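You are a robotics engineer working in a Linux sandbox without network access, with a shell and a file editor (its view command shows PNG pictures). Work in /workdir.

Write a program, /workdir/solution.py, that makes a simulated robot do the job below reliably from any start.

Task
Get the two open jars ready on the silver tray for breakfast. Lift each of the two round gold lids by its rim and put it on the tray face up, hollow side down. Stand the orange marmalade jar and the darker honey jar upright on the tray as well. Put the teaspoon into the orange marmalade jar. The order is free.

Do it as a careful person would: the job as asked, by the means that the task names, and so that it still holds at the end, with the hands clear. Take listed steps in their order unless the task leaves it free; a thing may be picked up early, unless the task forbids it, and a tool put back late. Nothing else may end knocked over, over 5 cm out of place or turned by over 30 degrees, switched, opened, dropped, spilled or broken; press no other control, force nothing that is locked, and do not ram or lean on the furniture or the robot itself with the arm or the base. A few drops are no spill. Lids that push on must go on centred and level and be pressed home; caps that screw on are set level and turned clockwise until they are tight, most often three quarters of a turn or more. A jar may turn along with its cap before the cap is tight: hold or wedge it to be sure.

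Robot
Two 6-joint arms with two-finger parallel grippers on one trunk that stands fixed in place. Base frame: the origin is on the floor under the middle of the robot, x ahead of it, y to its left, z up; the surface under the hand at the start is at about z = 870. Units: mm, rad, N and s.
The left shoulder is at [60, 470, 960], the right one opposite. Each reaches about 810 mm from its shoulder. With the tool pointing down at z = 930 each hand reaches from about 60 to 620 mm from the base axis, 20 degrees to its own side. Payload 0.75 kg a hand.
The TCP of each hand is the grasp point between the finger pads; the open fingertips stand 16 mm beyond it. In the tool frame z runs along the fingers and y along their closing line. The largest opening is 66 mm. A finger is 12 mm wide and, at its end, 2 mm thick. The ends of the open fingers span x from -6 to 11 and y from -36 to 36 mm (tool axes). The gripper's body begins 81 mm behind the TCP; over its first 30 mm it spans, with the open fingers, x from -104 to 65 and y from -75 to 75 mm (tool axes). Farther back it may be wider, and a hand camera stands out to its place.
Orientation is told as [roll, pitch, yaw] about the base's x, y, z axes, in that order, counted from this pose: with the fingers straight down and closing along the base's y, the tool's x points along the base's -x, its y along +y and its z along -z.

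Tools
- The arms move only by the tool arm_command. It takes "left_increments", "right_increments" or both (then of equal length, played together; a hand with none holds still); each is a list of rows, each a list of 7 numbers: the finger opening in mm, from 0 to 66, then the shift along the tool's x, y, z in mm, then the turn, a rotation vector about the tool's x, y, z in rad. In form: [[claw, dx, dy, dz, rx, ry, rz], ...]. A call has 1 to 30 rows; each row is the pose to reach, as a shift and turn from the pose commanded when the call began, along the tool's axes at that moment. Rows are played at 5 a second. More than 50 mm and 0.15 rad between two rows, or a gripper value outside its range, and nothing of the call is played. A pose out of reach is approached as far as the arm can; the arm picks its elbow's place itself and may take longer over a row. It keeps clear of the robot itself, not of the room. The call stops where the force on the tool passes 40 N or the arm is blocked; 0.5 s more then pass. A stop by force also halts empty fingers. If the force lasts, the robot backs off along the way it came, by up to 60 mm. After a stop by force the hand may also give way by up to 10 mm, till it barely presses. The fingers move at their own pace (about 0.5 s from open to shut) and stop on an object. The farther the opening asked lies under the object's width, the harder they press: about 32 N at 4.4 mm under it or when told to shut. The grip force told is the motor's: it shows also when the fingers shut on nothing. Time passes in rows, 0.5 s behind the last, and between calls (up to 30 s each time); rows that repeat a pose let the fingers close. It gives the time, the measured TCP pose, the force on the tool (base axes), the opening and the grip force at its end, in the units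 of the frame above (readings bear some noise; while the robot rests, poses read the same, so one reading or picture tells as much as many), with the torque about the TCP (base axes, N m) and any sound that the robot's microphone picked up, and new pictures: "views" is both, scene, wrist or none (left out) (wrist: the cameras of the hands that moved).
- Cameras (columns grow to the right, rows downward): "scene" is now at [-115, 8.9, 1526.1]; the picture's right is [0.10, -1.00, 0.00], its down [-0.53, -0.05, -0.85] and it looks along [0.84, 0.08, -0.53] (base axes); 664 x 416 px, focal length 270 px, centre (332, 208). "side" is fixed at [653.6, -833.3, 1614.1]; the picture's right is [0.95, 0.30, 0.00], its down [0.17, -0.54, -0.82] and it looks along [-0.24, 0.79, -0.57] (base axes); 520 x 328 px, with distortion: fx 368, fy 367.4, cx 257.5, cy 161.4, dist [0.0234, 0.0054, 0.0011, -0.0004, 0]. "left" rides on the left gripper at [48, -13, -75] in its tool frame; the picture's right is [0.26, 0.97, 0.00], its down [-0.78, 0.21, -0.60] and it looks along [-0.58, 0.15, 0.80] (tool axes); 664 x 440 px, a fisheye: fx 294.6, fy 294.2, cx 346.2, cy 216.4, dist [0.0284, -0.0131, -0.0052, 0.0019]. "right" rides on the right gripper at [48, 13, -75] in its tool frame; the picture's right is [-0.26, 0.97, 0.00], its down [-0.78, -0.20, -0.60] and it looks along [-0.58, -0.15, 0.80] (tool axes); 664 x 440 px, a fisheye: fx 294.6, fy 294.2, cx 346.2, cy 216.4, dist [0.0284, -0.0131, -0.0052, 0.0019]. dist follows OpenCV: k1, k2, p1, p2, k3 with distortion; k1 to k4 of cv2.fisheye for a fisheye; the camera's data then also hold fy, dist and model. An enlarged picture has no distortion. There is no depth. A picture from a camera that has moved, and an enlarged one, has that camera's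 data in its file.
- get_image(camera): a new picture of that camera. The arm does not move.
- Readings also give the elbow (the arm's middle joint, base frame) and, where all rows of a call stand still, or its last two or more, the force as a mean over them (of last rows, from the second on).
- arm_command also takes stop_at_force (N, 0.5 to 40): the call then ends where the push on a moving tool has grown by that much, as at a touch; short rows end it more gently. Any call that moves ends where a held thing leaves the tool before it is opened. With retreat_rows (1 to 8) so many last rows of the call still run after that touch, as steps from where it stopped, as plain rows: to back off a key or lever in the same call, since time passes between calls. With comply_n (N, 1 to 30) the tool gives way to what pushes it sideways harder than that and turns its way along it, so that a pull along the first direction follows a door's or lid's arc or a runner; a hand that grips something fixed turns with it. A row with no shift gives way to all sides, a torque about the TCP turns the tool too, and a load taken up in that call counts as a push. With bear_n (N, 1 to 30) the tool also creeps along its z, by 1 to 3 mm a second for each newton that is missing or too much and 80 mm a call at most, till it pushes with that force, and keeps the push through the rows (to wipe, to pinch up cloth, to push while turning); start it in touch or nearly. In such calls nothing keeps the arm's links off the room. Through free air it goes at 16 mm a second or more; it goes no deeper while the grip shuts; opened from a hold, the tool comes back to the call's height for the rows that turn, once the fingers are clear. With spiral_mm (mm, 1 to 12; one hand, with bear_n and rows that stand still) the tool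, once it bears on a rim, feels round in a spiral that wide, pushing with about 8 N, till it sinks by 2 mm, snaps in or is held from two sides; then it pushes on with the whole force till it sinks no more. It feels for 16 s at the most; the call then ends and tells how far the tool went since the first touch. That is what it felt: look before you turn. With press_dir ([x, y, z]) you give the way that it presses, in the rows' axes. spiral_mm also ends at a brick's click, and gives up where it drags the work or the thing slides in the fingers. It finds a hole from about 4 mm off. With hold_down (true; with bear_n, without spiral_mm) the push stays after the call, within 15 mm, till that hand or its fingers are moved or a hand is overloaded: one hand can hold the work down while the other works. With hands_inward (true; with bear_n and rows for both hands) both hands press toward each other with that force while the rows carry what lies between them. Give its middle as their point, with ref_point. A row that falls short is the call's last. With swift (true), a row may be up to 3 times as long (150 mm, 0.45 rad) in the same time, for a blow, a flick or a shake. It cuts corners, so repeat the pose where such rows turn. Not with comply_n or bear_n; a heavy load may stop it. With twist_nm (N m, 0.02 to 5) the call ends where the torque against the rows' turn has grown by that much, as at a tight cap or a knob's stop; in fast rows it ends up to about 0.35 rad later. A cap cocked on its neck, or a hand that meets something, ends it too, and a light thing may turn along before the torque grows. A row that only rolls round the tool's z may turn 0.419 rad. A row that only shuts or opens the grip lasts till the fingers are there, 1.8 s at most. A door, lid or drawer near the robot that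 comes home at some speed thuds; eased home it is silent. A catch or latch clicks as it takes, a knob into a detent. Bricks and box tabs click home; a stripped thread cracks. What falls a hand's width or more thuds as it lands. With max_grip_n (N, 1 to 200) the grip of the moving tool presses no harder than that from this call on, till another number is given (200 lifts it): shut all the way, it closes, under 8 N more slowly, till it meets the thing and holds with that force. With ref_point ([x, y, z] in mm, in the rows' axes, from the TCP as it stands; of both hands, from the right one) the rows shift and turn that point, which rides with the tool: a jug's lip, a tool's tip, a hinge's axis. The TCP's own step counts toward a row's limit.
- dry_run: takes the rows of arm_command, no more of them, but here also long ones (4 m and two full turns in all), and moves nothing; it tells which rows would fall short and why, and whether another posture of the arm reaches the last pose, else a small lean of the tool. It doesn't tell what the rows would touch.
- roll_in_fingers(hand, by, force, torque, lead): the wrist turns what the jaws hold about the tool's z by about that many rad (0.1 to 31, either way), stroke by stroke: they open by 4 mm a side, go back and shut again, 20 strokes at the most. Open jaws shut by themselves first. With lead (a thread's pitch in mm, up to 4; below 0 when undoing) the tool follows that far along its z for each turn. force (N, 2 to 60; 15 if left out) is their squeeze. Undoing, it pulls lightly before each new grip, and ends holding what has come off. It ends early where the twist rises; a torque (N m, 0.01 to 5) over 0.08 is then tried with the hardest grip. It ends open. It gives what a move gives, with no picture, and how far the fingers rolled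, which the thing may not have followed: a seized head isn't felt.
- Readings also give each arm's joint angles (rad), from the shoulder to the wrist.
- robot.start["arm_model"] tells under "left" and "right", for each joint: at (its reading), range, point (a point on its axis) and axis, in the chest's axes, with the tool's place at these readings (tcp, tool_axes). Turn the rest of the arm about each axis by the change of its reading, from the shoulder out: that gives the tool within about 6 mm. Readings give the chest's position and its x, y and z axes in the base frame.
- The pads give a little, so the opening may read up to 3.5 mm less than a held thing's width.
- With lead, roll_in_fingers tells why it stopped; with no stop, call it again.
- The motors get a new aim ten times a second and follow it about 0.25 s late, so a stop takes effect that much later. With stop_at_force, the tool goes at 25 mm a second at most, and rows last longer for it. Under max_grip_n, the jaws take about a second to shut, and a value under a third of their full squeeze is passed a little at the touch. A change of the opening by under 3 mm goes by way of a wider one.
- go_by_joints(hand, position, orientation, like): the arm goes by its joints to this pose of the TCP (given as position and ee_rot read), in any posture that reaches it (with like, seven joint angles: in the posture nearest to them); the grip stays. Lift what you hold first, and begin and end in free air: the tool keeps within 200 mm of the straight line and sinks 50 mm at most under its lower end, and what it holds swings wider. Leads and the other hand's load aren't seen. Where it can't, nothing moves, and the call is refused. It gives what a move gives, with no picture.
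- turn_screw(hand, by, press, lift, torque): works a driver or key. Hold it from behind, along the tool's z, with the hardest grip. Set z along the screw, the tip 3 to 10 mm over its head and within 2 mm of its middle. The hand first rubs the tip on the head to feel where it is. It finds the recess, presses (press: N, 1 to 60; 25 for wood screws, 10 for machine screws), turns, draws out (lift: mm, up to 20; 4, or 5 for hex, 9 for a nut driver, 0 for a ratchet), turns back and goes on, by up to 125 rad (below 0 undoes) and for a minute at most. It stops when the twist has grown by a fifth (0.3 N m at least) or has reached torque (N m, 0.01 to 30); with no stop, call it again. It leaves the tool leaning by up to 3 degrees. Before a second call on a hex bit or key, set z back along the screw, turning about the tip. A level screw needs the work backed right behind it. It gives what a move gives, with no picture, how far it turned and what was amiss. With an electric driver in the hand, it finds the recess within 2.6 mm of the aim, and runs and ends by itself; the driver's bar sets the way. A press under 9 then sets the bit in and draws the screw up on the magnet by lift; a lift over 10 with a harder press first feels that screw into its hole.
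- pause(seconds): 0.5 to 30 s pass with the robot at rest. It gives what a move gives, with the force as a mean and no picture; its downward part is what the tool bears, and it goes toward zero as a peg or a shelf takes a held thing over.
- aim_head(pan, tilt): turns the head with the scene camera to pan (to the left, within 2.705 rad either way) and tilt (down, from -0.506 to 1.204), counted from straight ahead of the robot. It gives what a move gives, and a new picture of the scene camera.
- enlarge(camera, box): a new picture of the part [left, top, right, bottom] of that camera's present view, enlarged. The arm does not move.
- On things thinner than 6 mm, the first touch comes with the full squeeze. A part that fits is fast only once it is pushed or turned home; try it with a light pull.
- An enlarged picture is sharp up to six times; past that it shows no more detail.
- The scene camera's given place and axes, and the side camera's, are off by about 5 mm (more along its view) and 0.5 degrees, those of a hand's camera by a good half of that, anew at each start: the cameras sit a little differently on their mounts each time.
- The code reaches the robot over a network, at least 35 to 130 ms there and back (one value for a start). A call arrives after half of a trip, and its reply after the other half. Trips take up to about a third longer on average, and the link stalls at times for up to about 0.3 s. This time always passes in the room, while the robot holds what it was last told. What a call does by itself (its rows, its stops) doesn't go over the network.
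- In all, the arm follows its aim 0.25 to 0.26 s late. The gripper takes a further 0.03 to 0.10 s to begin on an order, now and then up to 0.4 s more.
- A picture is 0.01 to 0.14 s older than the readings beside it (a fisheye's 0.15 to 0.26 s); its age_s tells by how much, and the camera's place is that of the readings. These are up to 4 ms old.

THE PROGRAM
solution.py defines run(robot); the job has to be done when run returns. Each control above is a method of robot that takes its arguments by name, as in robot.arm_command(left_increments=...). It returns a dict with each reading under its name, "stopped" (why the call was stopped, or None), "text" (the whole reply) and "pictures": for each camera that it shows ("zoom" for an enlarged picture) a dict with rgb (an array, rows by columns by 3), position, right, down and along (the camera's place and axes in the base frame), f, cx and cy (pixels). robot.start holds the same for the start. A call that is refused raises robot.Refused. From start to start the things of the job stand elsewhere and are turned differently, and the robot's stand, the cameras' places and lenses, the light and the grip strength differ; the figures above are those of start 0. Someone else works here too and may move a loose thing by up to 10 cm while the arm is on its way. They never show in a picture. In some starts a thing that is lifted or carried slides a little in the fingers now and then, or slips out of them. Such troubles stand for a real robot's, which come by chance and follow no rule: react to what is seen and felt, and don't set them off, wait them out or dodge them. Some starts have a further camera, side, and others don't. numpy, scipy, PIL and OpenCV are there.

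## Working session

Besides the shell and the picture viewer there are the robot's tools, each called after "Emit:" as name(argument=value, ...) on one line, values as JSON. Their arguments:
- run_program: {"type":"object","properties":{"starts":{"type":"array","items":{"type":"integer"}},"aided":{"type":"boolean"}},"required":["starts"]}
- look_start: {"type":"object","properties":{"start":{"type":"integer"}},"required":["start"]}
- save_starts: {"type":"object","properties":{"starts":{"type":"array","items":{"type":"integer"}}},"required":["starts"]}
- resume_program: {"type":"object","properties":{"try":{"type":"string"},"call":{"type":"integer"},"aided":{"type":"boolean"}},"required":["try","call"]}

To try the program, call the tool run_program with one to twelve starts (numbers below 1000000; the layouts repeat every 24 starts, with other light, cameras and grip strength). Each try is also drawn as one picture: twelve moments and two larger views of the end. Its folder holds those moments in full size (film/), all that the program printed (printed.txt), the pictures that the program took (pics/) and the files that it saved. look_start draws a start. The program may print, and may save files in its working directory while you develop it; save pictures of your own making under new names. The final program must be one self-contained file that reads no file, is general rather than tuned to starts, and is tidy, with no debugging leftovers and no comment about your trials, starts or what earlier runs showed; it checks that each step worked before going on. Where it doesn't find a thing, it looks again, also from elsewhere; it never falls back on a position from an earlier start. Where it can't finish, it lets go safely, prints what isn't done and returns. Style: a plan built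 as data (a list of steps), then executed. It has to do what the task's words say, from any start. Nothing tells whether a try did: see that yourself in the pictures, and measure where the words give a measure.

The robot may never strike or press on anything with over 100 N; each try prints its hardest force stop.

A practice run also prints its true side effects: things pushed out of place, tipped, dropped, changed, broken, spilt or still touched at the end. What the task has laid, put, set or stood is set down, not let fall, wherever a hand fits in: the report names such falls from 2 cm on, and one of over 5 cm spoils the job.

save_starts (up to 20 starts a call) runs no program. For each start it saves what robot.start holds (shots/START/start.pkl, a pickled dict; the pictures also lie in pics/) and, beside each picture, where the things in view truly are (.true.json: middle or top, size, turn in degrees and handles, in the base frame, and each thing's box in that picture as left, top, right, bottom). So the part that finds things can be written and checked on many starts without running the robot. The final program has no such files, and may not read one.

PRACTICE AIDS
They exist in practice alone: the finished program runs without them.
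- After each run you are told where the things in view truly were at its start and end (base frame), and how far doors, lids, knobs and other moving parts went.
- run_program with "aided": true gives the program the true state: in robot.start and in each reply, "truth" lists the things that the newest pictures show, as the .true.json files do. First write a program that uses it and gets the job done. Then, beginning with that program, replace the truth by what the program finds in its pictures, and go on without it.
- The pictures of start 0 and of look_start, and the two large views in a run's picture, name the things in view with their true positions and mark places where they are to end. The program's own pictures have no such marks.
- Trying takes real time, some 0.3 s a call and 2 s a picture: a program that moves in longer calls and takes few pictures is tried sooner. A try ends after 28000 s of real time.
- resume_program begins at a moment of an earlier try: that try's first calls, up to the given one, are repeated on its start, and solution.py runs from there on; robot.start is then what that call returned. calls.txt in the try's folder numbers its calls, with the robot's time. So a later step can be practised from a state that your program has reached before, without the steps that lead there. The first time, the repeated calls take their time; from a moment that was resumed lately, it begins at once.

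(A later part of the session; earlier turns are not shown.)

```bash
cd /workdir && cat runs/009_start0/joints.txt | cut -c1-200; grep -n "carried\|lifted\|STOP" runs/009_start0/log.txt | cut -c1-200
```

```text
1 l n19 q   523  -275  1537    33  1891     3 | lag    20    20     0    32     3     0 | mid     0     0     0     0     0     0 | half     3    17    11     1     6     3 | raw    19  1890   -21
2 r n 8 q  -504  -260  1514     0  1897    -6 | lag    -1     0    -1    -1     9    -3 | mid     0     0     0     0     0     0 | half     3    17    11     1     6     3 | raw     0  1897    -5
4 r n18 q   660  -288  1970    13   851    -2 | lag     6    12    -4    12     8    -5 | mid    -4     9    -6     0     2     0 | half     3     8     5     1     8     3 | raw   -14   852    12
5 r n10 q   636    88  1931     2   515    -7 | lag     1    -4    13     3     8   -10 | mid     9     6     1     0     1     0 | half     3     7     5     1     8     3 | raw    -7   517     0
7 r n 4 q   635   214  1913     0   413     0 | lag     0    -2    15     1     1   -13 | mid     0     3     4     0     1     0 | half     1     7     8     1     8     3 | raw     2   414    -3
9 r n 2 q   634   262  1885     3   407     8 | lag     1    -3    11     2    11    -6 | mid    -1     4     7     0    -6     0 | half     1     7     8     1     8     3 | raw    -5   407    12
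10 r n 2 q   630   262  1892    -3   394     7 | lag    -1    -4    -5    -2     8    -8 | mid     0     3     2     0     3     0 | half     1     7     8     1     8     3 | raw     5   394     2
12 r n 6 q   631   311  1879     3   355     3 | lag    -5    -5    11     3     5   -14 | mid    -2     3     3     0     0     0 | half     1     7     8     1     8     3 | raw   -12   356    16
13 r n 4 q   633   315  1874     4   353     9 | lag    -3    -1     5     4     4    -9 | mid    -2     3     3     0     0     0 | half     1     7     8     1     8     3 | raw   -12   356    19
14 r n 7 q   635   274  1827    11   476     9 | lag    -1    31     7    10     9    -8 | mid    -2     3     3     0     0     0 | half     1     7     8     1     8     3 | raw   -21   476    30
15 r n 2 q   635   252  1829    13   460    -1 | lag     1    32    -9     9    13    -6 | mid    -2    14    -1     0    11     0 | half     1    18     8     1     2     3 | raw   -23   461    21
16 r n20 q   805   795   919     9   831     9 | lag    -2     3    13     5    -3    -2 | mid    -1    14    -1     0    11     0 | half     2    18     8     1     2     3 | raw   -12   834    17
17 r n 2 q   803   794   904     8   851    -3 | lag     2    44     6     4     6    -8 | mid     0    20     5     0     0     0 | half     2    18     8     1     2     3 | raw   -10   855     7
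18 r n 6 q   802   813   952     7   783    -3 | lag    -3     8   -16     3    16   -14 | mid     0    23    -2     0     8     0 | half     2    21     8     1     2     3 | raw   -10   784     7
19 r n 8 q   804   814   981    13   728     0 | lag    -2    -3   -21     9    13   -11 | mid     0    26    -5     0    11     0 | half     2    18    11     1     5     3 | raw   -17   731    16
20 r n 1 q   806   814   983    21   721    -3 | lag     1    25    -3     8     4    -3 | mid     0    26    -5     0    11     0 | half     2    18    11     1     5     3 | raw   -28   724    24
21 r n 4 q   806   812   988    19   715     0 | lag     1    23     2     6    -3     0 | mid     0    26    -5     0    11     0 | half     2    18    11     1     5     3 | raw   -26   719    26
22 r n 5 q   809   768  1028    27   725    -5 | lag     0    47    -8     6     0    -4 | mid     0    26    -5     0    11     0 | half     2    18    11     1     5     3 | raw   -37   728    31
23 r n 5 q   808   605  1114    28   797    -5 | lag     2    45    -9     8     5    -8 | mid     1    28    -1     0     8     0 | half     1    20     7     1     8     3 | raw   -35   798    30
24 r n10 q   816   237  1334    36   936    -4 | lag     2    35    -6    11     3    -8 | mid     1    25    -2     0    13     0 | half     1    20     7     1     8     3 | raw   -38   937    33
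25 r n22 q  -506  -299  1524   -10  1886     5 | lag    -1    15    -8    -9    -4     2 | mid     3    16     1     0    11     0 | half     1    20     7     1     8     3 | raw     5  1887    -2
26 r n24 q   312  -146  2078     9    97    -6 | lag     1    -4    -7     9    12    -3 | mid    -3    -5    -1     0     4     0 | half     1    20     7     1     8     3 | raw   -82    99    75
27 r n 2 q   309  -159  2077     3    92    -3 | lag     6    22     8     4     6    -6 | mid     2     5     0     0     4     0 | half     1     9     7     1     8     3 | raw   -14    91     9
28 r n 6 q   300    73  2017     0   -81    -3 | lag    -2    -5     9     0    13    -6 | mid     3     9     1     0     4     0 | half     2    13     7     1     8     3 | raw   -21   -80    17
30 r n 5 q   292   249  1906     3  -154   -19 | lag     3    -3    12     2     3    -7 | mid    -4     8     2     0     5     0 | half     2    13     7     1     8     3 | raw    17  -152   -38
32 r n 3 q   288   337  1827    -2  -178    -7 | lag     1    -3    15    -1     0    -6 | mid     1    10     5     0    -5     0 | half     2    13     7     1     8     3 | raw   -10  -176     3
33 r n 2 q   290   339  1821     4  -161    -6 | lag    -4    -2    11     3    -2    -4 | mid    -1    10     7     0    -8     0 | half     2    13     7     1     8     3 | raw    21  -161   -28
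34 r n 2 q   291   339  1822    -5  -170    -8 | lag    -3    -2    -7    -4     8    -6 | mid    -1    11     3     0     1     0 | half     2    13     7     1     2     3 | raw   -24  -169    16
35 r n 2 q   291   339  1823    -5  -172    -8 | lag    -3    -2    -8    -6    10    -6 | mid    -1    11     2     0     3     0 | half     2    13     9     1     5     3 | raw   -24  -171    16
36 r n 2 q   291   339  1824    -5  -173    -8 | lag    -3    -2    -9    -6    13    -6 | mid    -1    11     0     0     6     0 | half     2    13     9     1     5     3 | raw   -28  -171    19
38 r n 2 q   292   340  1796     4  -113    -6 | lag     3    -1    12     3    -4    -3 | mid    -1    11     0     0     8     0 | half     2    13     9     1     5     3 | raw    24  -110   -31
39 r n 2 q   287   339  1790    -6   -96   -10 | lag     0    26     9    -5     6    -7 | mid     0    11     1     0     4     0 | half     3    13    10     1     8     3 | raw   -51   -94    40
40 r n 2 q   295   339  1796     7  -114    -4 | lag    -1    27    -8     6    15    -1 | mid    -3    12    -1     0    15     0 | half     3    14    10     1     8     3 | raw    56  -112   -61
41 r n 2 q   294   339  1792     6  -112   -10 | lag     5    29     9     7     0    -1 | mid     0    13     1     0    11     0 | half     1    14     9     1     4     3 | raw    51  -112   -61
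42 r n 2 q   286   339  1791    -3  -107    -8 | lag     2    30     8    -2    -1    -5 | mid     2    15     1     0     8     0 | half     3    14     9     1     7     3 | raw   -30  -106    21
44 r n 2 q   292   338  1804     1  -135   -10 | lag    -3    30   -11     0    16     2 | mid    -1    16     1     0     6     0 | half     3    14     9     1     7     3 | raw    28  -134   -38
45 r n 2 q   292   337  1810    -1  -144    -9 | lag     4    31    -8     0     9    -3 | mid     0    17    -1     0     8     0 | half     2    14    10     1     9     3 | raw    -9  -143    -2
46 r n 2 q   290   337  1808     6  -132   -10 | lag     4    31    13     5    -2    -4 | mid     1    17     2     0     1     0 | half     3    14    10     1     9     3 | raw    42  -129   -52
47 r n 2 q   290   337  1800     3  -133    -3 | lag     4    31     6     4    13     3 | mid     0    17     2     0     3     0 | half     3    14    10     1     6     3 | raw    14  -131   -17
48 r n 2 q   292   336  1811     0  -140   -17 | lag    -2    30   -12     1    10    -5 | mid     0    17    -5     0     5     0 | half     3    14    10     1     8     3 | raw     9  -138   -26
50 r n11 q   288   455  1672     0  -110    -5 | lag     1    -1     8     1     4     1 | mid     1    17    -3     0     2     0 | half     3    14     9     1     8     3 | raw    -7  -110     2
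51 r n 4 q   290   455  1667     2  -110    -4 | lag     3    -1     4     3     4     3 | mid     1    17    -3     0     2     0 | half     3    14     9     1     8     3 | raw    14  -110   -19
52 r n 7 q   290   425  1637     1     1    -8 | lag     3    58    17     2     7    -1 | mid     1    17    -3     0     2     0 | half     3    14     9     1     8     3 | raw    65     3   -73
53 r n 2 q   287   394  1630     2   -21    -2 | lag     0    54    20    -1    13     0 | mid     1    30     8     0    14     0 | half     3    27     9     1     8     3 | raw    51   -19   -54
54 r n29 q   686   657  1204     6   168   -14 | lag    -2    16    21     3     7    -7 | mid     1    27    12     0    10     0 | half     3    27     9     1     3     3 | raw   -40   173    26
55 r n 2 q   689   658  1200     5   168   -11 | lag     1    88    17     4     7    -9 | mid     1    43    12     0    10     0 | half     3    27     9     1     3     3 | raw   -28   169    17
56 r n 2 q   687   657  1201     3   172   -11 | lag     4    96     1     3    11   -10 | mid     1    49    12     0    10     0 | half     3    31     9     1     3     3 | raw   -21   173     9
8: 15    29   lifted err [ 0.4 -0.5  0.2] deg [-0.6 -0.1  0.2] w 58.6 F [14.6  9.5 -1.1] q [0.64, 0.25, 1.83, 0.01, 0.46, -0.0]
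9: 17    35   carried err [-0.1 -1.  -1.7] deg [-0.4  0.4  0.3] w 58.6 F [ 1.2  1.9 -6.3] q [0.8, 0.79, 0.9, 0.01, 0.85, -0.0]
20: 53    85   lifted err [-0.2 -1.6  2.2] deg [ 0.1 -0.5 -0.2] w 52.6 F [ -0.5   0.9 -13. ] q [0.29, 0.39, 1.63, 0.0, -0.02, -0.0]
21: 56    94 STOPPED stopped in row 2 (right hand): the force on the tool passed its limit at 40 N (the readings are from after the stop); the commanded pose is now the measured one
```

```bash
cd /workdir && ls -la . src dev runs | head -100 && cat dev/build.sh && cat src/a_head.py src/b_arm.py
```

```text
.:
total 88
drwxr-xr-x  8 agent agent  4096 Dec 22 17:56 .
drwxr-xr-x 22 root  root   4096 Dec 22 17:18 ..
drwxr-xr-x  3 agent agent  4096 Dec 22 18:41 dev
drwxr-xr-x  2 agent agent  4096 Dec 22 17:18 pics
drwxr-xr-x 15 agent agent  4096 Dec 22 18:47 runs
drwxr-xr-x 42 agent agent  4096 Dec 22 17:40 shots
-rw-r--r--  1 agent agent 55504 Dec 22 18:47 solution.py
drwxr-xr-x  2 agent agent  4096 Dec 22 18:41 src
drwxr-xr-x  3 agent agent  4096 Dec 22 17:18 start0

dev:
total 7964
drwxr-xr-x 3 agent agent    4096 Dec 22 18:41 .
drwxr-xr-x 8 agent agent    4096 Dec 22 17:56 ..
drwxr-xr-x 2 agent agent    4096 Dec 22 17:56 __pycache__
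-rw-r--r-- 1 agent agent     123 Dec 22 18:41 build.sh
-rw-r--r-- 1 agent agent    1462 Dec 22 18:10 col.py
-rw-r--r-- 1 agent agent    3777 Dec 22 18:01 collect.py
-rw-r--r-- 1 agent agent    1442 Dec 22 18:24 common.py
-rw-r--r-- 1 agent agent    1647 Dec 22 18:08 ev1.py
-rw-r--r-- 1 agent agent    1680 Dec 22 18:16 ev2.py
-rw-r--r-- 1 agent agent    1451 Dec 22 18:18 ev3.py
-rw-r--r-- 1 agent agent     552 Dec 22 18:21 ev4.py
-rw-r--r-- 1 agent agent    1465 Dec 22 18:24 ev5.py
-rw-r--r-- 1 agent agent    1986 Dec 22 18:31 ev6.py
-rw-r--r-- 1 agent agent     952 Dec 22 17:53 fing.py
-rw-r--r-- 1 agent agent    2564 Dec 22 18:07 fingfit.py
-rw-r--r-- 1 agent agent    1166 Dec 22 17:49 head0.py
-rw-r--r-- 1 agent agent    1958 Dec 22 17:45 kin.py
-rw-r--r-- 1 agent agent     312 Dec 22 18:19 lay.py
-rw-r--r-- 1 agent agent     485 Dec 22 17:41 list.py
-rw-r--r-- 1 agent agent    4442 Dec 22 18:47 log.py
-rw-r--r-- 1 agent agent   46001 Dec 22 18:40 m.png
-rw-r--r-- 1 agent agent     441 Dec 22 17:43 montage.py
-rw-r--r-- 1 agent agent   10697 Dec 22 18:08 o.txt
-rw-r--r-- 1 agent agent    1876 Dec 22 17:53 prof.py
-rw-r--r-- 1 agent agent 3982930 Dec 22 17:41 scenes0.png
-rw-r--r-- 1 agent agent 3980397 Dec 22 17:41 scenes1.png
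-rw-r--r-- 1 agent agent    1546 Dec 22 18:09 sp.py
-rw-r--r-- 1 agent agent     365 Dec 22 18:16 t1.py
-rw-r--r-- 1 agent agent     301 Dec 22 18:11 t2.py
-rw-r--r-- 1 agent agent     418 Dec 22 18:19 t3.py
-rw-r--r-- 1 agent agent     318 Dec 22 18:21 t4.py
-rw-r--r-- 1 agent agent     594 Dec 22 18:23 t5.py
-rw-r--r-- 1 agent agent     354 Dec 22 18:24 t6.py
-rw-r--r-- 1 agent agent    1266 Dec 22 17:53 vis.py

runs:
total 60
drwxr-xr-x 15 agent agent 4096 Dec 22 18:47 .
drwxr-xr-x  8 agent agent 4096 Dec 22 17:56 ..
drwxr-xr-x  4 agent agent 4096 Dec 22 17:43 003_start0
drwxr-xr-x  4 agent agent 4096 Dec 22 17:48 004_start0
drwxr-xr-x  4 agent agent 4096 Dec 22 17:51 005_start10
drwxr-xr-x  4 agent agent 4096 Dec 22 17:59 006_start1
drwxr-xr-x  4 agent agent 4096 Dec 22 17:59 006_start2
drwxr-xr-x  4 agent agent 4096 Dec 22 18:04 007_start12
drwxr-xr-x  4 agent agent 4096 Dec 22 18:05 007_start20
drwxr-xr-x  4 agent agent 4096 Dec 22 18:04 007_start39
drwxr-xr-x  4 agent agent 4096 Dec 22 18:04 007_start4
drwxr-xr-x  4 agent agent 4096 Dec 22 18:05 007_start47
drwxr-xr-x  4 agent agent 4096 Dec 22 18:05 007_start6
drwxr-xr-x  4 agent agent 4096 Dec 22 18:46 008_start0
drwxr-xr-x  4 agent agent 4096 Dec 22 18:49 009_start0

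src:
total 68
drwxr-xr-x 2 agent agent  4096 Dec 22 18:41 .
drwxr-xr-x 8 agent agent  4096 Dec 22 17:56 ..
-rw-r--r-- 1 agent agent  3115 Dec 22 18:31 a_head.py
-rw-r--r-- 1 agent agent  7976 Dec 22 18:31 b_arm.py
-rw-r--r-- 1 agent agent  6313 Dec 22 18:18 c_view.py
-rw-r--r-- 1 agent agent  7188 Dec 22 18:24 d_shapes.py
-rw-r--r-- 1 agent agent  7187 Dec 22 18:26 e_find.py
-rw-r--r-- 1 agent agent 10937 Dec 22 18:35 f_plan.py
-rw-r--r-- 1 agent agent  3276 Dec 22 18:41 g_hand.py
-rw-r--r-- 1 agent agent  5070 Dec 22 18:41 h_do.py
cd /workdir && cat src/[a-z]_*.py dev/log.py > solution.py && python -c "import ast;ast.parse(open('solution.py').read())"
"""Breakfast tray: two lids and two open jars go onto the tray, the teaspoon into the marmalade.

The head camera surveys the counter, a plan (a list of steps) is made from what it shows, and
the steps are carried out one by one. Each grasp is steered by the hand's own camera. After
each step the counter is surveyed again, and the plan is made anew if anything is amiss.
Units are mm and rad, in the base frame unless the tool frame is named.
"""
import heapq
import itertools
from dataclasses import dataclass, replace

import cv2
import numpy as np
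from scipy import ndimage
from scipy.spatial.transform import Rotation

TABLE = 870.0
AHEAD, LEFT, UP = np.eye(3)
HANDS = ("left", "right")
OPEN = 66.0


class Trouble(Exception):
    """A step did not work out; the counter has to be looked at again."""


# ---------------------------------------------------------------- geometry

def unit(v):
    return v / np.maximum(np.linalg.norm(v, axis=-1, keepdims=True), 1e-9)


def wrap(angle):
    return (angle + np.pi) % (2 * np.pi) - np.pi


def turn(vector):
    return Rotation.from_rotvec(vector).as_matrix()


def turn_of(matrix):
    return Rotation.from_matrix(matrix).as_rotvec()


def about_y(angle):
    c, s = np.cos(angle), np.sin(angle)
    return np.array([[c, 0, s], [0, 1, 0], [-s, 0, c]])


def about_z(angle):
    c, s = np.cos(angle), np.sin(angle)
    return np.array([[c, -s, 0], [s, c, 0], [0, 0, 1]])


def heading(vector):
    return np.arctan2(vector[..., 1], vector[..., 0])


def level(angle):
    """The horizontal unit vector with that heading."""
    return np.array([np.cos(angle), np.sin(angle), 0.0])


def apart(a, b):
    """Horizontal distance."""
    return np.hypot(a[..., 0] - b[..., 0], a[..., 1] - b[..., 1])


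@dataclass(frozen=True, eq=False)
class Pose:
    at: np.ndarray
    axes: np.ndarray

    def place(self, points):
        """From this frame to the base frame."""
        return self.at + np.asarray(points, float) @ self.axes.T

    def local(self, points):
        """From the base frame to this frame."""
        return (np.asarray(points, float) - self.at) @ self.axes

    def times(self, inner):
        return Pose(self.place(inner.at), self.axes @ inner.axes)

    def holding(self, outer):
        """The other pose as seen from this frame."""
        return Pose(self.local(outer.at), self.axes.T @ outer.axes)

    def inverse(self):
        return Pose(-self.at @ self.axes, self.axes.T)

    def shifted(self, by):
        return Pose(self.at + by, self.axes)

    def turned(self, vector, pivot):
        matrix = turn(vector)
        return Pose(pivot + matrix @ (self.at - pivot), matrix @ self.axes)

    def toward(self, other, part):
        rotation = turn(part * turn_of(other.axes @ self.axes.T))
        return Pose(self.at + part * (other.at - self.at), rotation @ self.axes)

    def gap(self, other):
        """Distance and angle to the other pose."""
        return np.linalg.norm(other.at - self.at), np.linalg.norm(turn_of(other.axes @ self.axes.T))


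def upright(at, yaw=0.0):
    return Pose(np.array(at, float), about_z(yaw))


# ---------------------------------------------------------------- arm kinematics

FINGERS_DOWN = np.diag([-1.0, 1.0, -1.0])
SHOULDER = {"left": np.array([60.0, 470.0, 960.0]), "right": np.array([60.0, -470.0, 960.0])}
UPPER_ARM, UPPER_BEND = np.hypot(300.0, 60.0), np.arctan2(60.0, 300.0)
FOREARM, HAND_LENGTH = 300.0, 200.0
# The wrist is told by its sideways bend, its bend in the arm's plane and its twist.
JOINT_LOW = np.array([-3.054, -1.815, UPPER_BEND + 0.05, -1.5, -1.832, -3.054])
JOINT_HIGH = np.array([3.054, 1.221, 3.106, 1.5, 2.199, 3.054])


def tool_axes(yaw, pitch, twist=0.0):
    """Fingers leaning by pitch from straight down toward the heading yaw; untwisted, they close level."""
    return about_z(yaw) @ about_y(-pitch) @ FINGERS_DOWN @ about_z(twist)


def bearing(hand, point):
    return heading(point - SHOULDER[hand])


def skeleton(hand, joints):
    """Elbow, wrist and tool pose at these joint angles."""
    swing = about_z(joints[0])
    elbow = SHOULDER[hand] + UPPER_ARM * (swing @ about_y(joints[1] + UPPER_BEND))[:, 2]
    forearm = swing @ about_y(joints[1] + joints[2])
    wrist = elbow + FOREARM * forearm[:, 2]
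    axes = forearm @ turn([joints[3], joints[4], 0]) @ about_z(joints[5])
    return elbow, wrist, Pose(wrist + HAND_LENGTH * axes[:, 2], axes)


def joints_for(hand, pose):
    """Joint angles for a tool pose, elbow up; stretched out if it is too far."""
    wrist = pose.at - HAND_LENGTH * pose.axes[:, 2] - SHOULDER[hand]
    bend = np.arccos(np.clip((wrist @ wrist - UPPER_ARM ** 2 - FOREARM ** 2) / (2 * UPPER_ARM * FOREARM), -1, 1))
    lean = np.arctan2(np.hypot(wrist[0], wrist[1]), wrist[2])
    shoulder = lean - np.arctan2(FOREARM * np.sin(bend), UPPER_ARM + FOREARM * np.cos(bend)) - UPPER_BEND
    swing, elbow = heading(wrist), bend + UPPER_BEND
    rest = (about_z(swing) @ about_y(shoulder + elbow)).T @ pose.axes
    wrist_bend = unit(np.cross(UP, rest[:, 2])) * np.arctan2(np.hypot(*rest[:2, 2]), rest[2, 2])
    return np.array([swing, shoulder, elbow, *wrist_bend[:2], heading((turn(-wrist_bend) @ rest)[:, 0])])


def slack(joints):
    """How far the nearest joint is from the end of its range."""
    return min((joints - JOINT_LOW).min(), (JOINT_HIGH - joints).min())


def eased(length):
    """Parts of a way of that many strides, starting and ending gently."""
    count = int(np.ceil(1.5 * max(length, 0.1)))
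    parts = np.arange(1, count + 1) / count
    return parts * parts * (3 - 2 * parts)


def straight(hand, start, goal, stride):
    """Poses along the straight way; the tool turns along with the arm's plane."""
    distance, angle = start.gap(goal)
    first, last = (Pose(pose.at, about_z(-bearing(hand, pose.at)) @ pose.axes) for pose in (start, goal))
    poses = [first.toward(last, part) for part in eased(max(distance / stride, angle / 0.1))]
    return [Pose(pose.at, about_z(bearing(hand, pose.at)) @ pose.axes) for pose in poses]


def swung(hand, start, goal, stride):
    """Poses along the way on which every joint turns evenly."""
    first, last = joints_for(hand, start), joints_for(hand, goal)
    distance, angle = start.gap(goal)
    length = max(distance / stride, max(np.abs(last - first).max(), angle) / 0.12)
    return [skeleton(hand, first + part * (last - first))[2] for part in eased(length)]


class Arm:
    """Moves one hand by its readings and makes up for the friction in its soft joints."""

    FRICTION = np.array([0.003, 0.017, 0.011, 0.001, 0.006, 0.003])

    def __init__(self, robot, hand):
        self.robot, self.hand = robot, hand
        self.note(robot.start)
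        self.aim = self.pose
        self.opening = OPEN
        self.way = np.zeros(6)
        self.lag = {1: -self.FRICTION, -1: self.FRICTION.copy()}

    def note(self, reply):
        hand = self.hand
        axes = Rotation.from_euler("xyz", reply[hand + "_ee_rot"]).as_matrix() @ FINGERS_DOWN
        self.pose = Pose(np.array(reply[hand + "_position"], float), axes)
        self.width = reply[hand + "_gripper_width"]
        self.force = np.array(reply[hand + "_contact_force"], float)
        self.joints = joints_for(hand, self.pose)

    def play(self, aims, **options):
        """Sends the aims as rows, as many calls as it takes."""
        dense, last = [], self.aim
        for aim in aims:
            distance, angle = last.gap(aim)
            count = int(max(distance / 48, angle / 0.145)) + 1
            dense += [last.toward(aim, (k + 1) / count) for k in range(count)]
            last = aim
        for first in range(0, len(dense), 30):
            part = dense[first:first + 30]
            steps = [self.aim.holding(aim) for aim in part]
            rows = [[float(v) for v in (self.opening, *s.at, *turn_of(s.axes))] for s in steps]
            reply = self.robot.arm_command(**{self.hand + "_increments": rows}, **options)
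            self.note(reply)
            self.aim = part[-1]
            if reply["stopped"]:
                self.aim, self.way = self.pose, np.zeros(6)
                raise Trouble(f"the {self.hand} arm was stopped: {reply['stopped']}")

    def follow(self, poses, learn=True):
        """Goes through the poses, each joint led by the lag that it showed when last turning that way."""
        start, earlier_way = self.joints, self.way
        reached, command, way = start, joints_for(self.hand, self.aim), self.way
        aims = []
        for pose in poses:
            wanted = joints_for(self.hand, pose)
            moves = np.abs(wanted - reached) > np.where(np.sign(wanted - reached) == way, 0.0004, 0.12 * self.FRICTION)
            way = np.where(moves, np.sign(wanted - reached), way)
            reached = np.where(moves, wanted, reached)
            command = np.where(moves, wanted - np.where(way > 0, self.lag[1], self.lag[-1]), command)
            command = np.clip(command, JOINT_LOW, JOINT_HIGH)
            aims.append(skeleton(self.hand, command)[2])
        self.play(aims + aims[-1:])
        self.way = way
        if learn:
            seen = np.clip(self.joints - command, -0.08, 0.08)
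            drift = (seen - np.where(way > 0, self.lag[1], self.lag[-1])) * [1, 1, 1, 0, 1, 0]
            shared = (way == earlier_way) | (np.abs(reached - start) > 0.15)
            for side in (1, -1):
                self.lag[side] = self.lag[side] + drift * (reached != start) * ((way == side) | shared)
            middle = (self.lag[1] + self.lag[-1]) / 2
            half = np.clip((self.lag[-1] - self.lag[1]) / 2, 0.4 * self.FRICTION, 1.8 * self.FRICTION)
            middle = np.where(way > 0, self.lag[1] + half, np.where(way < 0, self.lag[-1] - half, middle))
            self.lag = {1: middle - half, -1: middle + half}

    def settle(self, goal, within):
        for _ in range(4):
            if self.pose.gap(goal)[0] <= within:
                break
            self.follow([goal])

    def go(self, goal, stride=25.0, within=3.0):
        self.follow(straight(self.hand, self.pose, goal, stride))
        self.settle(goal, within)

    def swing(self, goal, stride=40.0, within=5.0):
        self.follow(swung(self.hand, self.pose, goal, stride))
        self.settle(goal, within)

    def grip(self, opening):
        self.opening = opening
        self.play([self.aim] * 4)

    def touch_down(self, pose, leeway):
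        """Sinks to where a touch is due, and on by up to leeway, till the arm stays behind its aim."""
        for depth in np.arange(6.0, leeway + 6, 4.0):
            goal = pose.shifted(-depth * UP)
            self.follow(straight(self.hand, self.pose, goal, 4.0), learn=False)
            if self.pose.at[2] - goal.at[2] > 4.0:
                return
        raise Trouble(f"the {self.hand} hand felt nothing under it")

    def relax(self):
        """Aims at where the arm is, so that it neither presses nor springs when it lets go."""
        self.play([skeleton(self.hand, self.joints - (self.lag[1] + self.lag[-1]) / 2)[2]])
        self.way = np.zeros(6)
```

```bash
cd /workdir && cat src/c_view.py src/d_shapes.py
```

```text
# ---------------------------------------------------------------- pictures

class View:
    """A picture together with the camera that took it."""

    def __init__(self, picture, pose=None):
        self.rgb = picture["rgb"].astype(np.float32)
        self.size = np.array(self.rgb.shape[1::-1])
        self.focal = np.array([picture["f"], picture.get("fy", picture["f"])])
        self.middle = np.array([picture["cx"], picture["cy"]])
        self.model, self.dist = picture.get("model"), picture.get("dist")
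        axes = np.stack([picture["right"], picture["down"], picture["along"]], axis=1)
        self.pose = pose or Pose(np.array(picture["position"], float), Rotation.from_matrix(axes).as_matrix())
        self.usable = np.ones(self.rgb.shape[:2], np.float32)
        if self.model == "fisheye":
            self.usable = cv2.erode((self.rgb.max(axis=2) > 8).astype(np.float32), np.ones((5, 5)))

    def pixels(self, points):
        seen = self.pose.local(points)
        off = np.maximum(np.hypot(seen[..., 0], seen[..., 1]), 1e-9)
        angle = np.minimum(np.arctan2(off, seen[..., 2]), 1.45)
        if self.model == "fisheye":
            radius = angle * np.polyval([*self.dist[::-1], 1.0], angle ** 2)
        else:
            radius = np.tan(angle)
            if self.model == "radial":
                radius = radius * np.polyval([*self.dist[1::-1], 1.0], np.minimum(radius, 1.5) ** 2)
        return self.middle + self.focal * seen[..., :2] * (radius / off)[..., None]

    def scale(self, point):
        """Pixels per mm at that point."""
        return self.focal[0] / np.linalg.norm(point - self.pose.at)

    def shows(self, point, margin=0):
        pixel = self.pixels(point)
        return bool(np.all(pixel >= margin) and np.all(pixel < self.size - margin))


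def sample(image, pixels):
    """Values at pixels (rows x columns x 2); zero outside the picture."""
    return cv2.remap(image, pixels.astype(np.float32), None, cv2.INTER_LINEAR)


def blurred(image, sigma):
    return cv2.GaussianBlur(image, (0, 0), sigma)


def slopes(image):
    return cv2.Sobel(image, cv2.CV_32F, 1, 0, scale=0.125), cv2.Sobel(image, cv2.CV_32F, 0, 1, scale=0.125)


def disc(radius):
    return cv2.getStructuringElement(cv2.MORPH_ELLIPSE, (2 * int(radius) + 1,) * 2)


def ramp(values, low, high):
    return np.clip((values - low) / (high - low), 0, 1).astype(np.float32)


def in_picture(view, points, outward):
    """Pixels of outline points and the outline's normals there."""
    pixels = view.pixels(points)
    return pixels, unit(view.pixels(points + 0.2 * outward) - pixels)


def seek(view, mask, outline, pose, shifts, blur):
    """Of the shifted poses, the one whose outline lies best on the mask's edge, with its score."""
    points, outward = outline(pose, view.pose.at)
    normals = in_picture(view, points, outward)[1]
    slope_x, slope_y = (s * view.usable for s in slopes(blurred(mask, blur)))
    pixels = view.pixels(points + shifts[:, None])
    fall = -(sample(slope_x, pixels) * normals[:, 0] + sample(slope_y, pixels) * normals[:, 1])
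    scores = fall.mean(axis=1) * blur * 2.5
    return pose.shifted(shifts[scores.argmax()]), scores.max()


def match(view, mask, pattern, poses, shifts):
    """Of the poses, each with all the shifts, the one whose pattern agrees best with the mask, with its score."""
    points, weights = pattern
    scores = np.array([sample(mask, view.pixels(pose.place(points) + shifts[:, None])) @ weights for pose in poses])
    which, shift = np.unravel_index(scores.argmax(), scores.shape)
    return poses[which].shifted(shifts[shift]), scores.max()


@dataclass
class Fit:
    pose: Pose
    support: float      # the part of the visible outline that lies on an edge
    visible: float      # the part of the outline that the picture shows


def fit(view, mask, outline, start, expected, pivot, spread, reach=6.0, swell=0.0):
    """Moves a rigid outline from start onto the mask's edge.

    spread holds the standard deviations of its shift and its turn about pivot from the expected
    pose; reach and swell (by how much the mask is wider than the thing) are in pixels.
    """
    pose, spread = start, np.maximum(np.asarray(spread, float), 1e-5)
    for width in (reach / 2, reach / 3, reach / 5, 0.9, 0.7):
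        width = max(width, 0.7)
        points, outward = outline(pose, view.pose.at)
        pixels, normals = in_picture(view, points, outward)
        motions = [np.broadcast_to(axis, points.shape) for axis in np.eye(3)]
        motions += [np.cross(axis, points - pivot) for axis in np.eye(3)]
        jacobian = np.stack([((view.pixels(points + 1e-3 * m) - pixels) * normals).sum(1) * 1e3 for m in motions], 1)
        offsets = np.arange(-np.ceil(3.5 * width), np.ceil(3.5 * width) + 0.1, 0.5)
        probes = pixels[:, None] + (offsets + swell)[:, None] * normals[:, None]
        usable = sample(view.usable, probes).min(axis=1) > 0.99
        fall = np.maximum(-np.gradient(sample(mask, probes), axis=1), 0) * usable[:, None]
        rotation = turn_of(pose.axes @ expected.axes.T)
        so_far = np.r_[pose.at - expected.turned(rotation, pivot).at, rotation]
        step, weight = np.zeros(6), np.zeros(len(points))
        for _ in range(6):
            near = fall * np.exp(-0.5 * ((offsets - (jacobian @ step)[:, None]) / width) ** 2)
            total = near.sum(axis=1) + 1e-6
            wanted, weight = near @ offsets / total, total / (total + 0.3)
            weighted = jacobian.T * weight * (30 / len(points) / width ** 2)
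            step = np.linalg.solve(weighted @ jacobian + np.diag(spread ** -2), weighted @ wanted - so_far / spread ** 2)
        pose = pose.turned(step[3:], pivot).shifted(step[:3])
    return Fit(pose, float((weight > 0.35).sum() / max(usable.sum(), 1)), float(usable.mean()))


def grid(*spans):
    """All shifts on a grid; each span is (direction, half length, step)."""
    lines = [np.outer(np.arange(-np.floor(half / step), np.floor(half / step) + 1) * step, way) for way, half, step in spans]
    return np.array([sum(parts) for parts in itertools.product(*lines)])


def curve_outline(points, tangents, eye):
    """Outline of a curve that runs anticlockwise round a thing as seen from eye."""
    return points, unit(np.cross(tangents, eye - points))


# ---------------------------------------------------------------- the shapes of things

def along(line, spacing):
    """Evenly spaced points on a polyline."""
    lengths = np.r_[0, np.cumsum(np.linalg.norm(np.diff(line, axis=0), axis=1))]
    places = np.arange(spacing / 2, lengths[-1], spacing)
    return np.stack([np.interp(places, lengths, column) for column in line.T], axis=1)


class Round:
    """A solid of revolution, given by (radius, height) from its foot to its top."""

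    def __init__(self, profile):
        self.profile = np.array([(0, profile[0][1]), *profile, (0, profile[-1][1])], float)
        self.radius, self.height = self.profile.max(axis=0)
        self.rings = np.vstack([along(self.profile[1:-1], 2.0), profile])
        core = grid((AHEAD, 0.6 * self.radius, 0.3 * self.radius), (LEFT, 0.6 * self.radius, 0.6 * self.radius))
        self.core = np.vstack([core + UP * part * self.height for part in (0.2, 0.45, 0.7)])

    def outline(self, pose, eye):
        seen_from = pose.local(eye)
        low, high = self.profile[:-1], self.profile[1:]
        outward, upward = (high - low)[:, 1], (low - high)[:, 0]
        facing = outward * low[:, 0] + upward * (low[:, 1] - seen_from[2])
        grazing = np.arccos(np.clip(facing / np.maximum(outward * np.hypot(*seen_from[:2]), 1e-6), -1, 1))
        path = np.vstack([np.linspace((*corner, a), (*corner, b), 16)
                          for corner, a, b in zip(high, grazing, grazing[1:])])
        radius, height, angle = path.T
        half = np.stack([radius * np.cos(angle), radius * np.sin(angle), height], axis=1)
        line = along(np.vstack([half, half[::-1] * [1, -1, 1]]), 2.0) @ about_z(heading(seen_from)).T
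        rays = line - seen_from
        crossing = (self.rings[:, 1] - seen_from[2]) / np.where(np.abs(rays[:, 2:]) < 1e-3, 1e-3, rays[:, 2:])
        off_axis = np.linalg.norm(seen_from[:2] + crossing[..., None] * rays[:, None, :2], axis=2)
        free = (off_axis > self.rings[:, 0] - 0.3).all(axis=1)
        tangents = np.roll(line, -1, axis=0) - np.roll(line, 1, axis=0)
        return curve_outline(pose.place(line[free]), tangents[free] @ pose.axes.T, eye)


def spoon_pattern():
    """Points on the teaspoon (weights above 0) and round it (below 0); x runs toward the bowl."""
    way, half, height = np.array([(-70, 3, 2), (-66, 4.7, 2), (-35, 4, 2), (-15, 3.3, 5), (5, 2.7, 9), (18, 2.6, 11),
                                  (28, 9.5, 10), (43, 14.5, 9), (58, 12.3, 10), (70, 2, 11)]).T
    x = np.arange(-68.0, 69.0, 4.0)
    half, z = np.interp(x, way, half), np.interp(x, way, height)
    on = np.vstack([np.stack([x, part * half, z], axis=1) for part in (-0.7, 0, 0.7)])
    beside = np.vstack([np.stack([x, side * (half + 6), z], axis=1) for side in (-1, 1)])
    beyond = np.array([(side * end, y, 6.5 + 4.5 * side) for side in (-1, 1) for end in (74, 77, 80) for y in (-3, 3)])
    off = np.vstack([beside, beyond])
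    return np.vstack([on, off]), np.r_[np.full(len(on), 1 / len(on)), np.full(len(off), -1 / len(off))]


def tray_pattern():
    """Points on the tray's rim (weights above 0) and to both sides of it (below 0)."""
    corners = np.array([(1, 1), (-1, 1), (-1, -1), (1, -1), (1, 1)])
    rims = [along(np.c_[corners * (TRAY_HALF - inset), np.full(5, 6)], 20.0) for inset in (0, 12, 38, -24)]
    weights = [np.full(len(rim), sign * 0.5 / len(rim)) for rim, sign in zip(rims, (1, 1, -1, -1))]
    return np.vstack(rims), np.concatenate(weights)


TRAY_HALF, TRAY_HEIGHT, TRAY_WALL, TRAY_FLOOR = np.array([195.0, 135.0]), 18.0, 17.0, 1.5
TRAY_PATTERN, SPOON_PATTERN = tray_pattern(), spoon_pattern()
CUP_SHAPE = Round([(27, 0), (39, 138)])
LID_SHAPE = Round([(28.9, 0), (28.9, 12), (28.3, 13.4), (27, 14)])
MARMALADE_SHAPE = Round([(31, 0), (34.5, 2), (36, 6), (36, 69), (34.5, 75), (28, 85), (29, 87), (27.4, 89.5),
                         (27.4, 95), (28, 97), (28, 100), (27, 103)])
HONEY_SHAPE = Round([(30, 0), (33.5, 2), (35, 6), (35, 62), (33.5, 68), (27, 78), (28.2, 80), (26.2, 82.5),
                     (26.2, 88), (26.8, 90), (26.8, 93), (26, 96)])


def finger_outline(opening):
    """The edges of the two fingertips as the hand's camera sees them."""
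    edge = np.array([(11.3, 7.6, 0), (8.3, 0, 16), (-2.0, 0, 16), (-10.5, 2.1, -10)]) + (0, opening / 2, 0)
    parts = np.linspace(0.15, 0.85, 10)[:, None]
    points = np.vstack([a + parts * (b - a) for a, b in zip(edge, edge[1:])])
    tangents = np.repeat(np.diff(edge, axis=0), len(parts), axis=0)
    points, tangents = np.vstack([points, points * [1, -1, 1]]), np.vstack([tangents, tangents * [-1, 1, -1]])
    return lambda pose, eye: curve_outline(pose.place(points), tangents @ pose.axes.T, eye)


# ---------------------------------------------------------------- telling things from the counter

def balanced(view, centre):
    """The picture with its colours divided by that of the counter around centre."""
    ring = grid(((1, 0, 0), 160, 10), ((0, 1, 0), 160, 10)) + (centre[0], centre[1], TABLE)
    colours = sample(view.rgb, view.pixels(ring)[None])[0]
    light = colours.mean(axis=1)
    plain = (light > 0.6 * np.percentile(light, 95)) & (np.ptp(colours, axis=1) < 0.4 * light)
    return view.rgb / (np.median(colours[plain], axis=0) if plain.any() else np.full(3, 140, np.float32))


def warmth(colours):
    """Near 0 for the counter and for steel, over 0.3 for gold, orange and red."""
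    return (colours[..., 0] - colours[..., 2]) / (colours[..., 0] + colours[..., 2] + 0.12)


def edginess(colours):
    """Relative change of colour from pixel to pixel."""
    smooth = blurred(colours, 0.6)
    slope_x, slope_y = slopes(smooth)
    return np.sqrt((slope_x ** 2 + slope_y ** 2).mean(axis=2)) / (0.5 + 0.5 * smooth.mean(axis=2))


def yellowness(colours):
    """Of a warm colour: 0 for red, 1 for yellow."""
    return (colours[..., 1] - colours[..., 2]) / np.maximum(colours[..., 0] - colours[..., 2], 0.02)


def gold(colours):
    return ramp(warmth(colours), 0.08, 0.32) * ramp(yellowness(colours), 0.45, 0.58)


def orange(colours):
    tint = ramp(-np.abs(yellowness(colours) - 0.35), -0.2, -0.13)
    return ramp(warmth(colours), 0.2, 0.35) * tint * ramp(colours[..., 0], 0.55, 0.75)


def amber(colours):
    return ramp(warmth(colours), 0.12, 0.25) * ramp(yellowness(colours), 0.55, 0.4) * ramp(colours[..., 0], 0.8, 0.6)


def scarlet(colours):
    return ramp(warmth(colours), 0.35, 0.55) * ramp(yellowness(colours), 0.22, 0.14)


def solid_mask(colours, gap):
    """Whatever is coloured or has sharp edges, with gaps of that many pixels closed."""
    mask = np.maximum(ramp(warmth(colours), 0.1, 0.35), ramp(edginess(colours), 0.02, 0.07))
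    return cv2.morphologyEx(mask, cv2.MORPH_CLOSE, disc(gap))


def steel_mask(colours):
    """Cutlery mirrors the room in sharp, colourless streaks."""
    streaks = np.maximum(ramp(edginess(colours), 0.03, 0.16), ramp(colours.mean(axis=2), 1.2, 1.5))
    return cv2.morphologyEx(streaks, cv2.MORPH_CLOSE, disc(2)) * ramp(-warmth(colours), -0.3, -0.15)


def finger_mask(view):
    grey = view.rgb.mean(axis=2)
    return ramp(-grey / np.percentile(grey[60:200, 220:460], 75), -0.95, -0.2)
```

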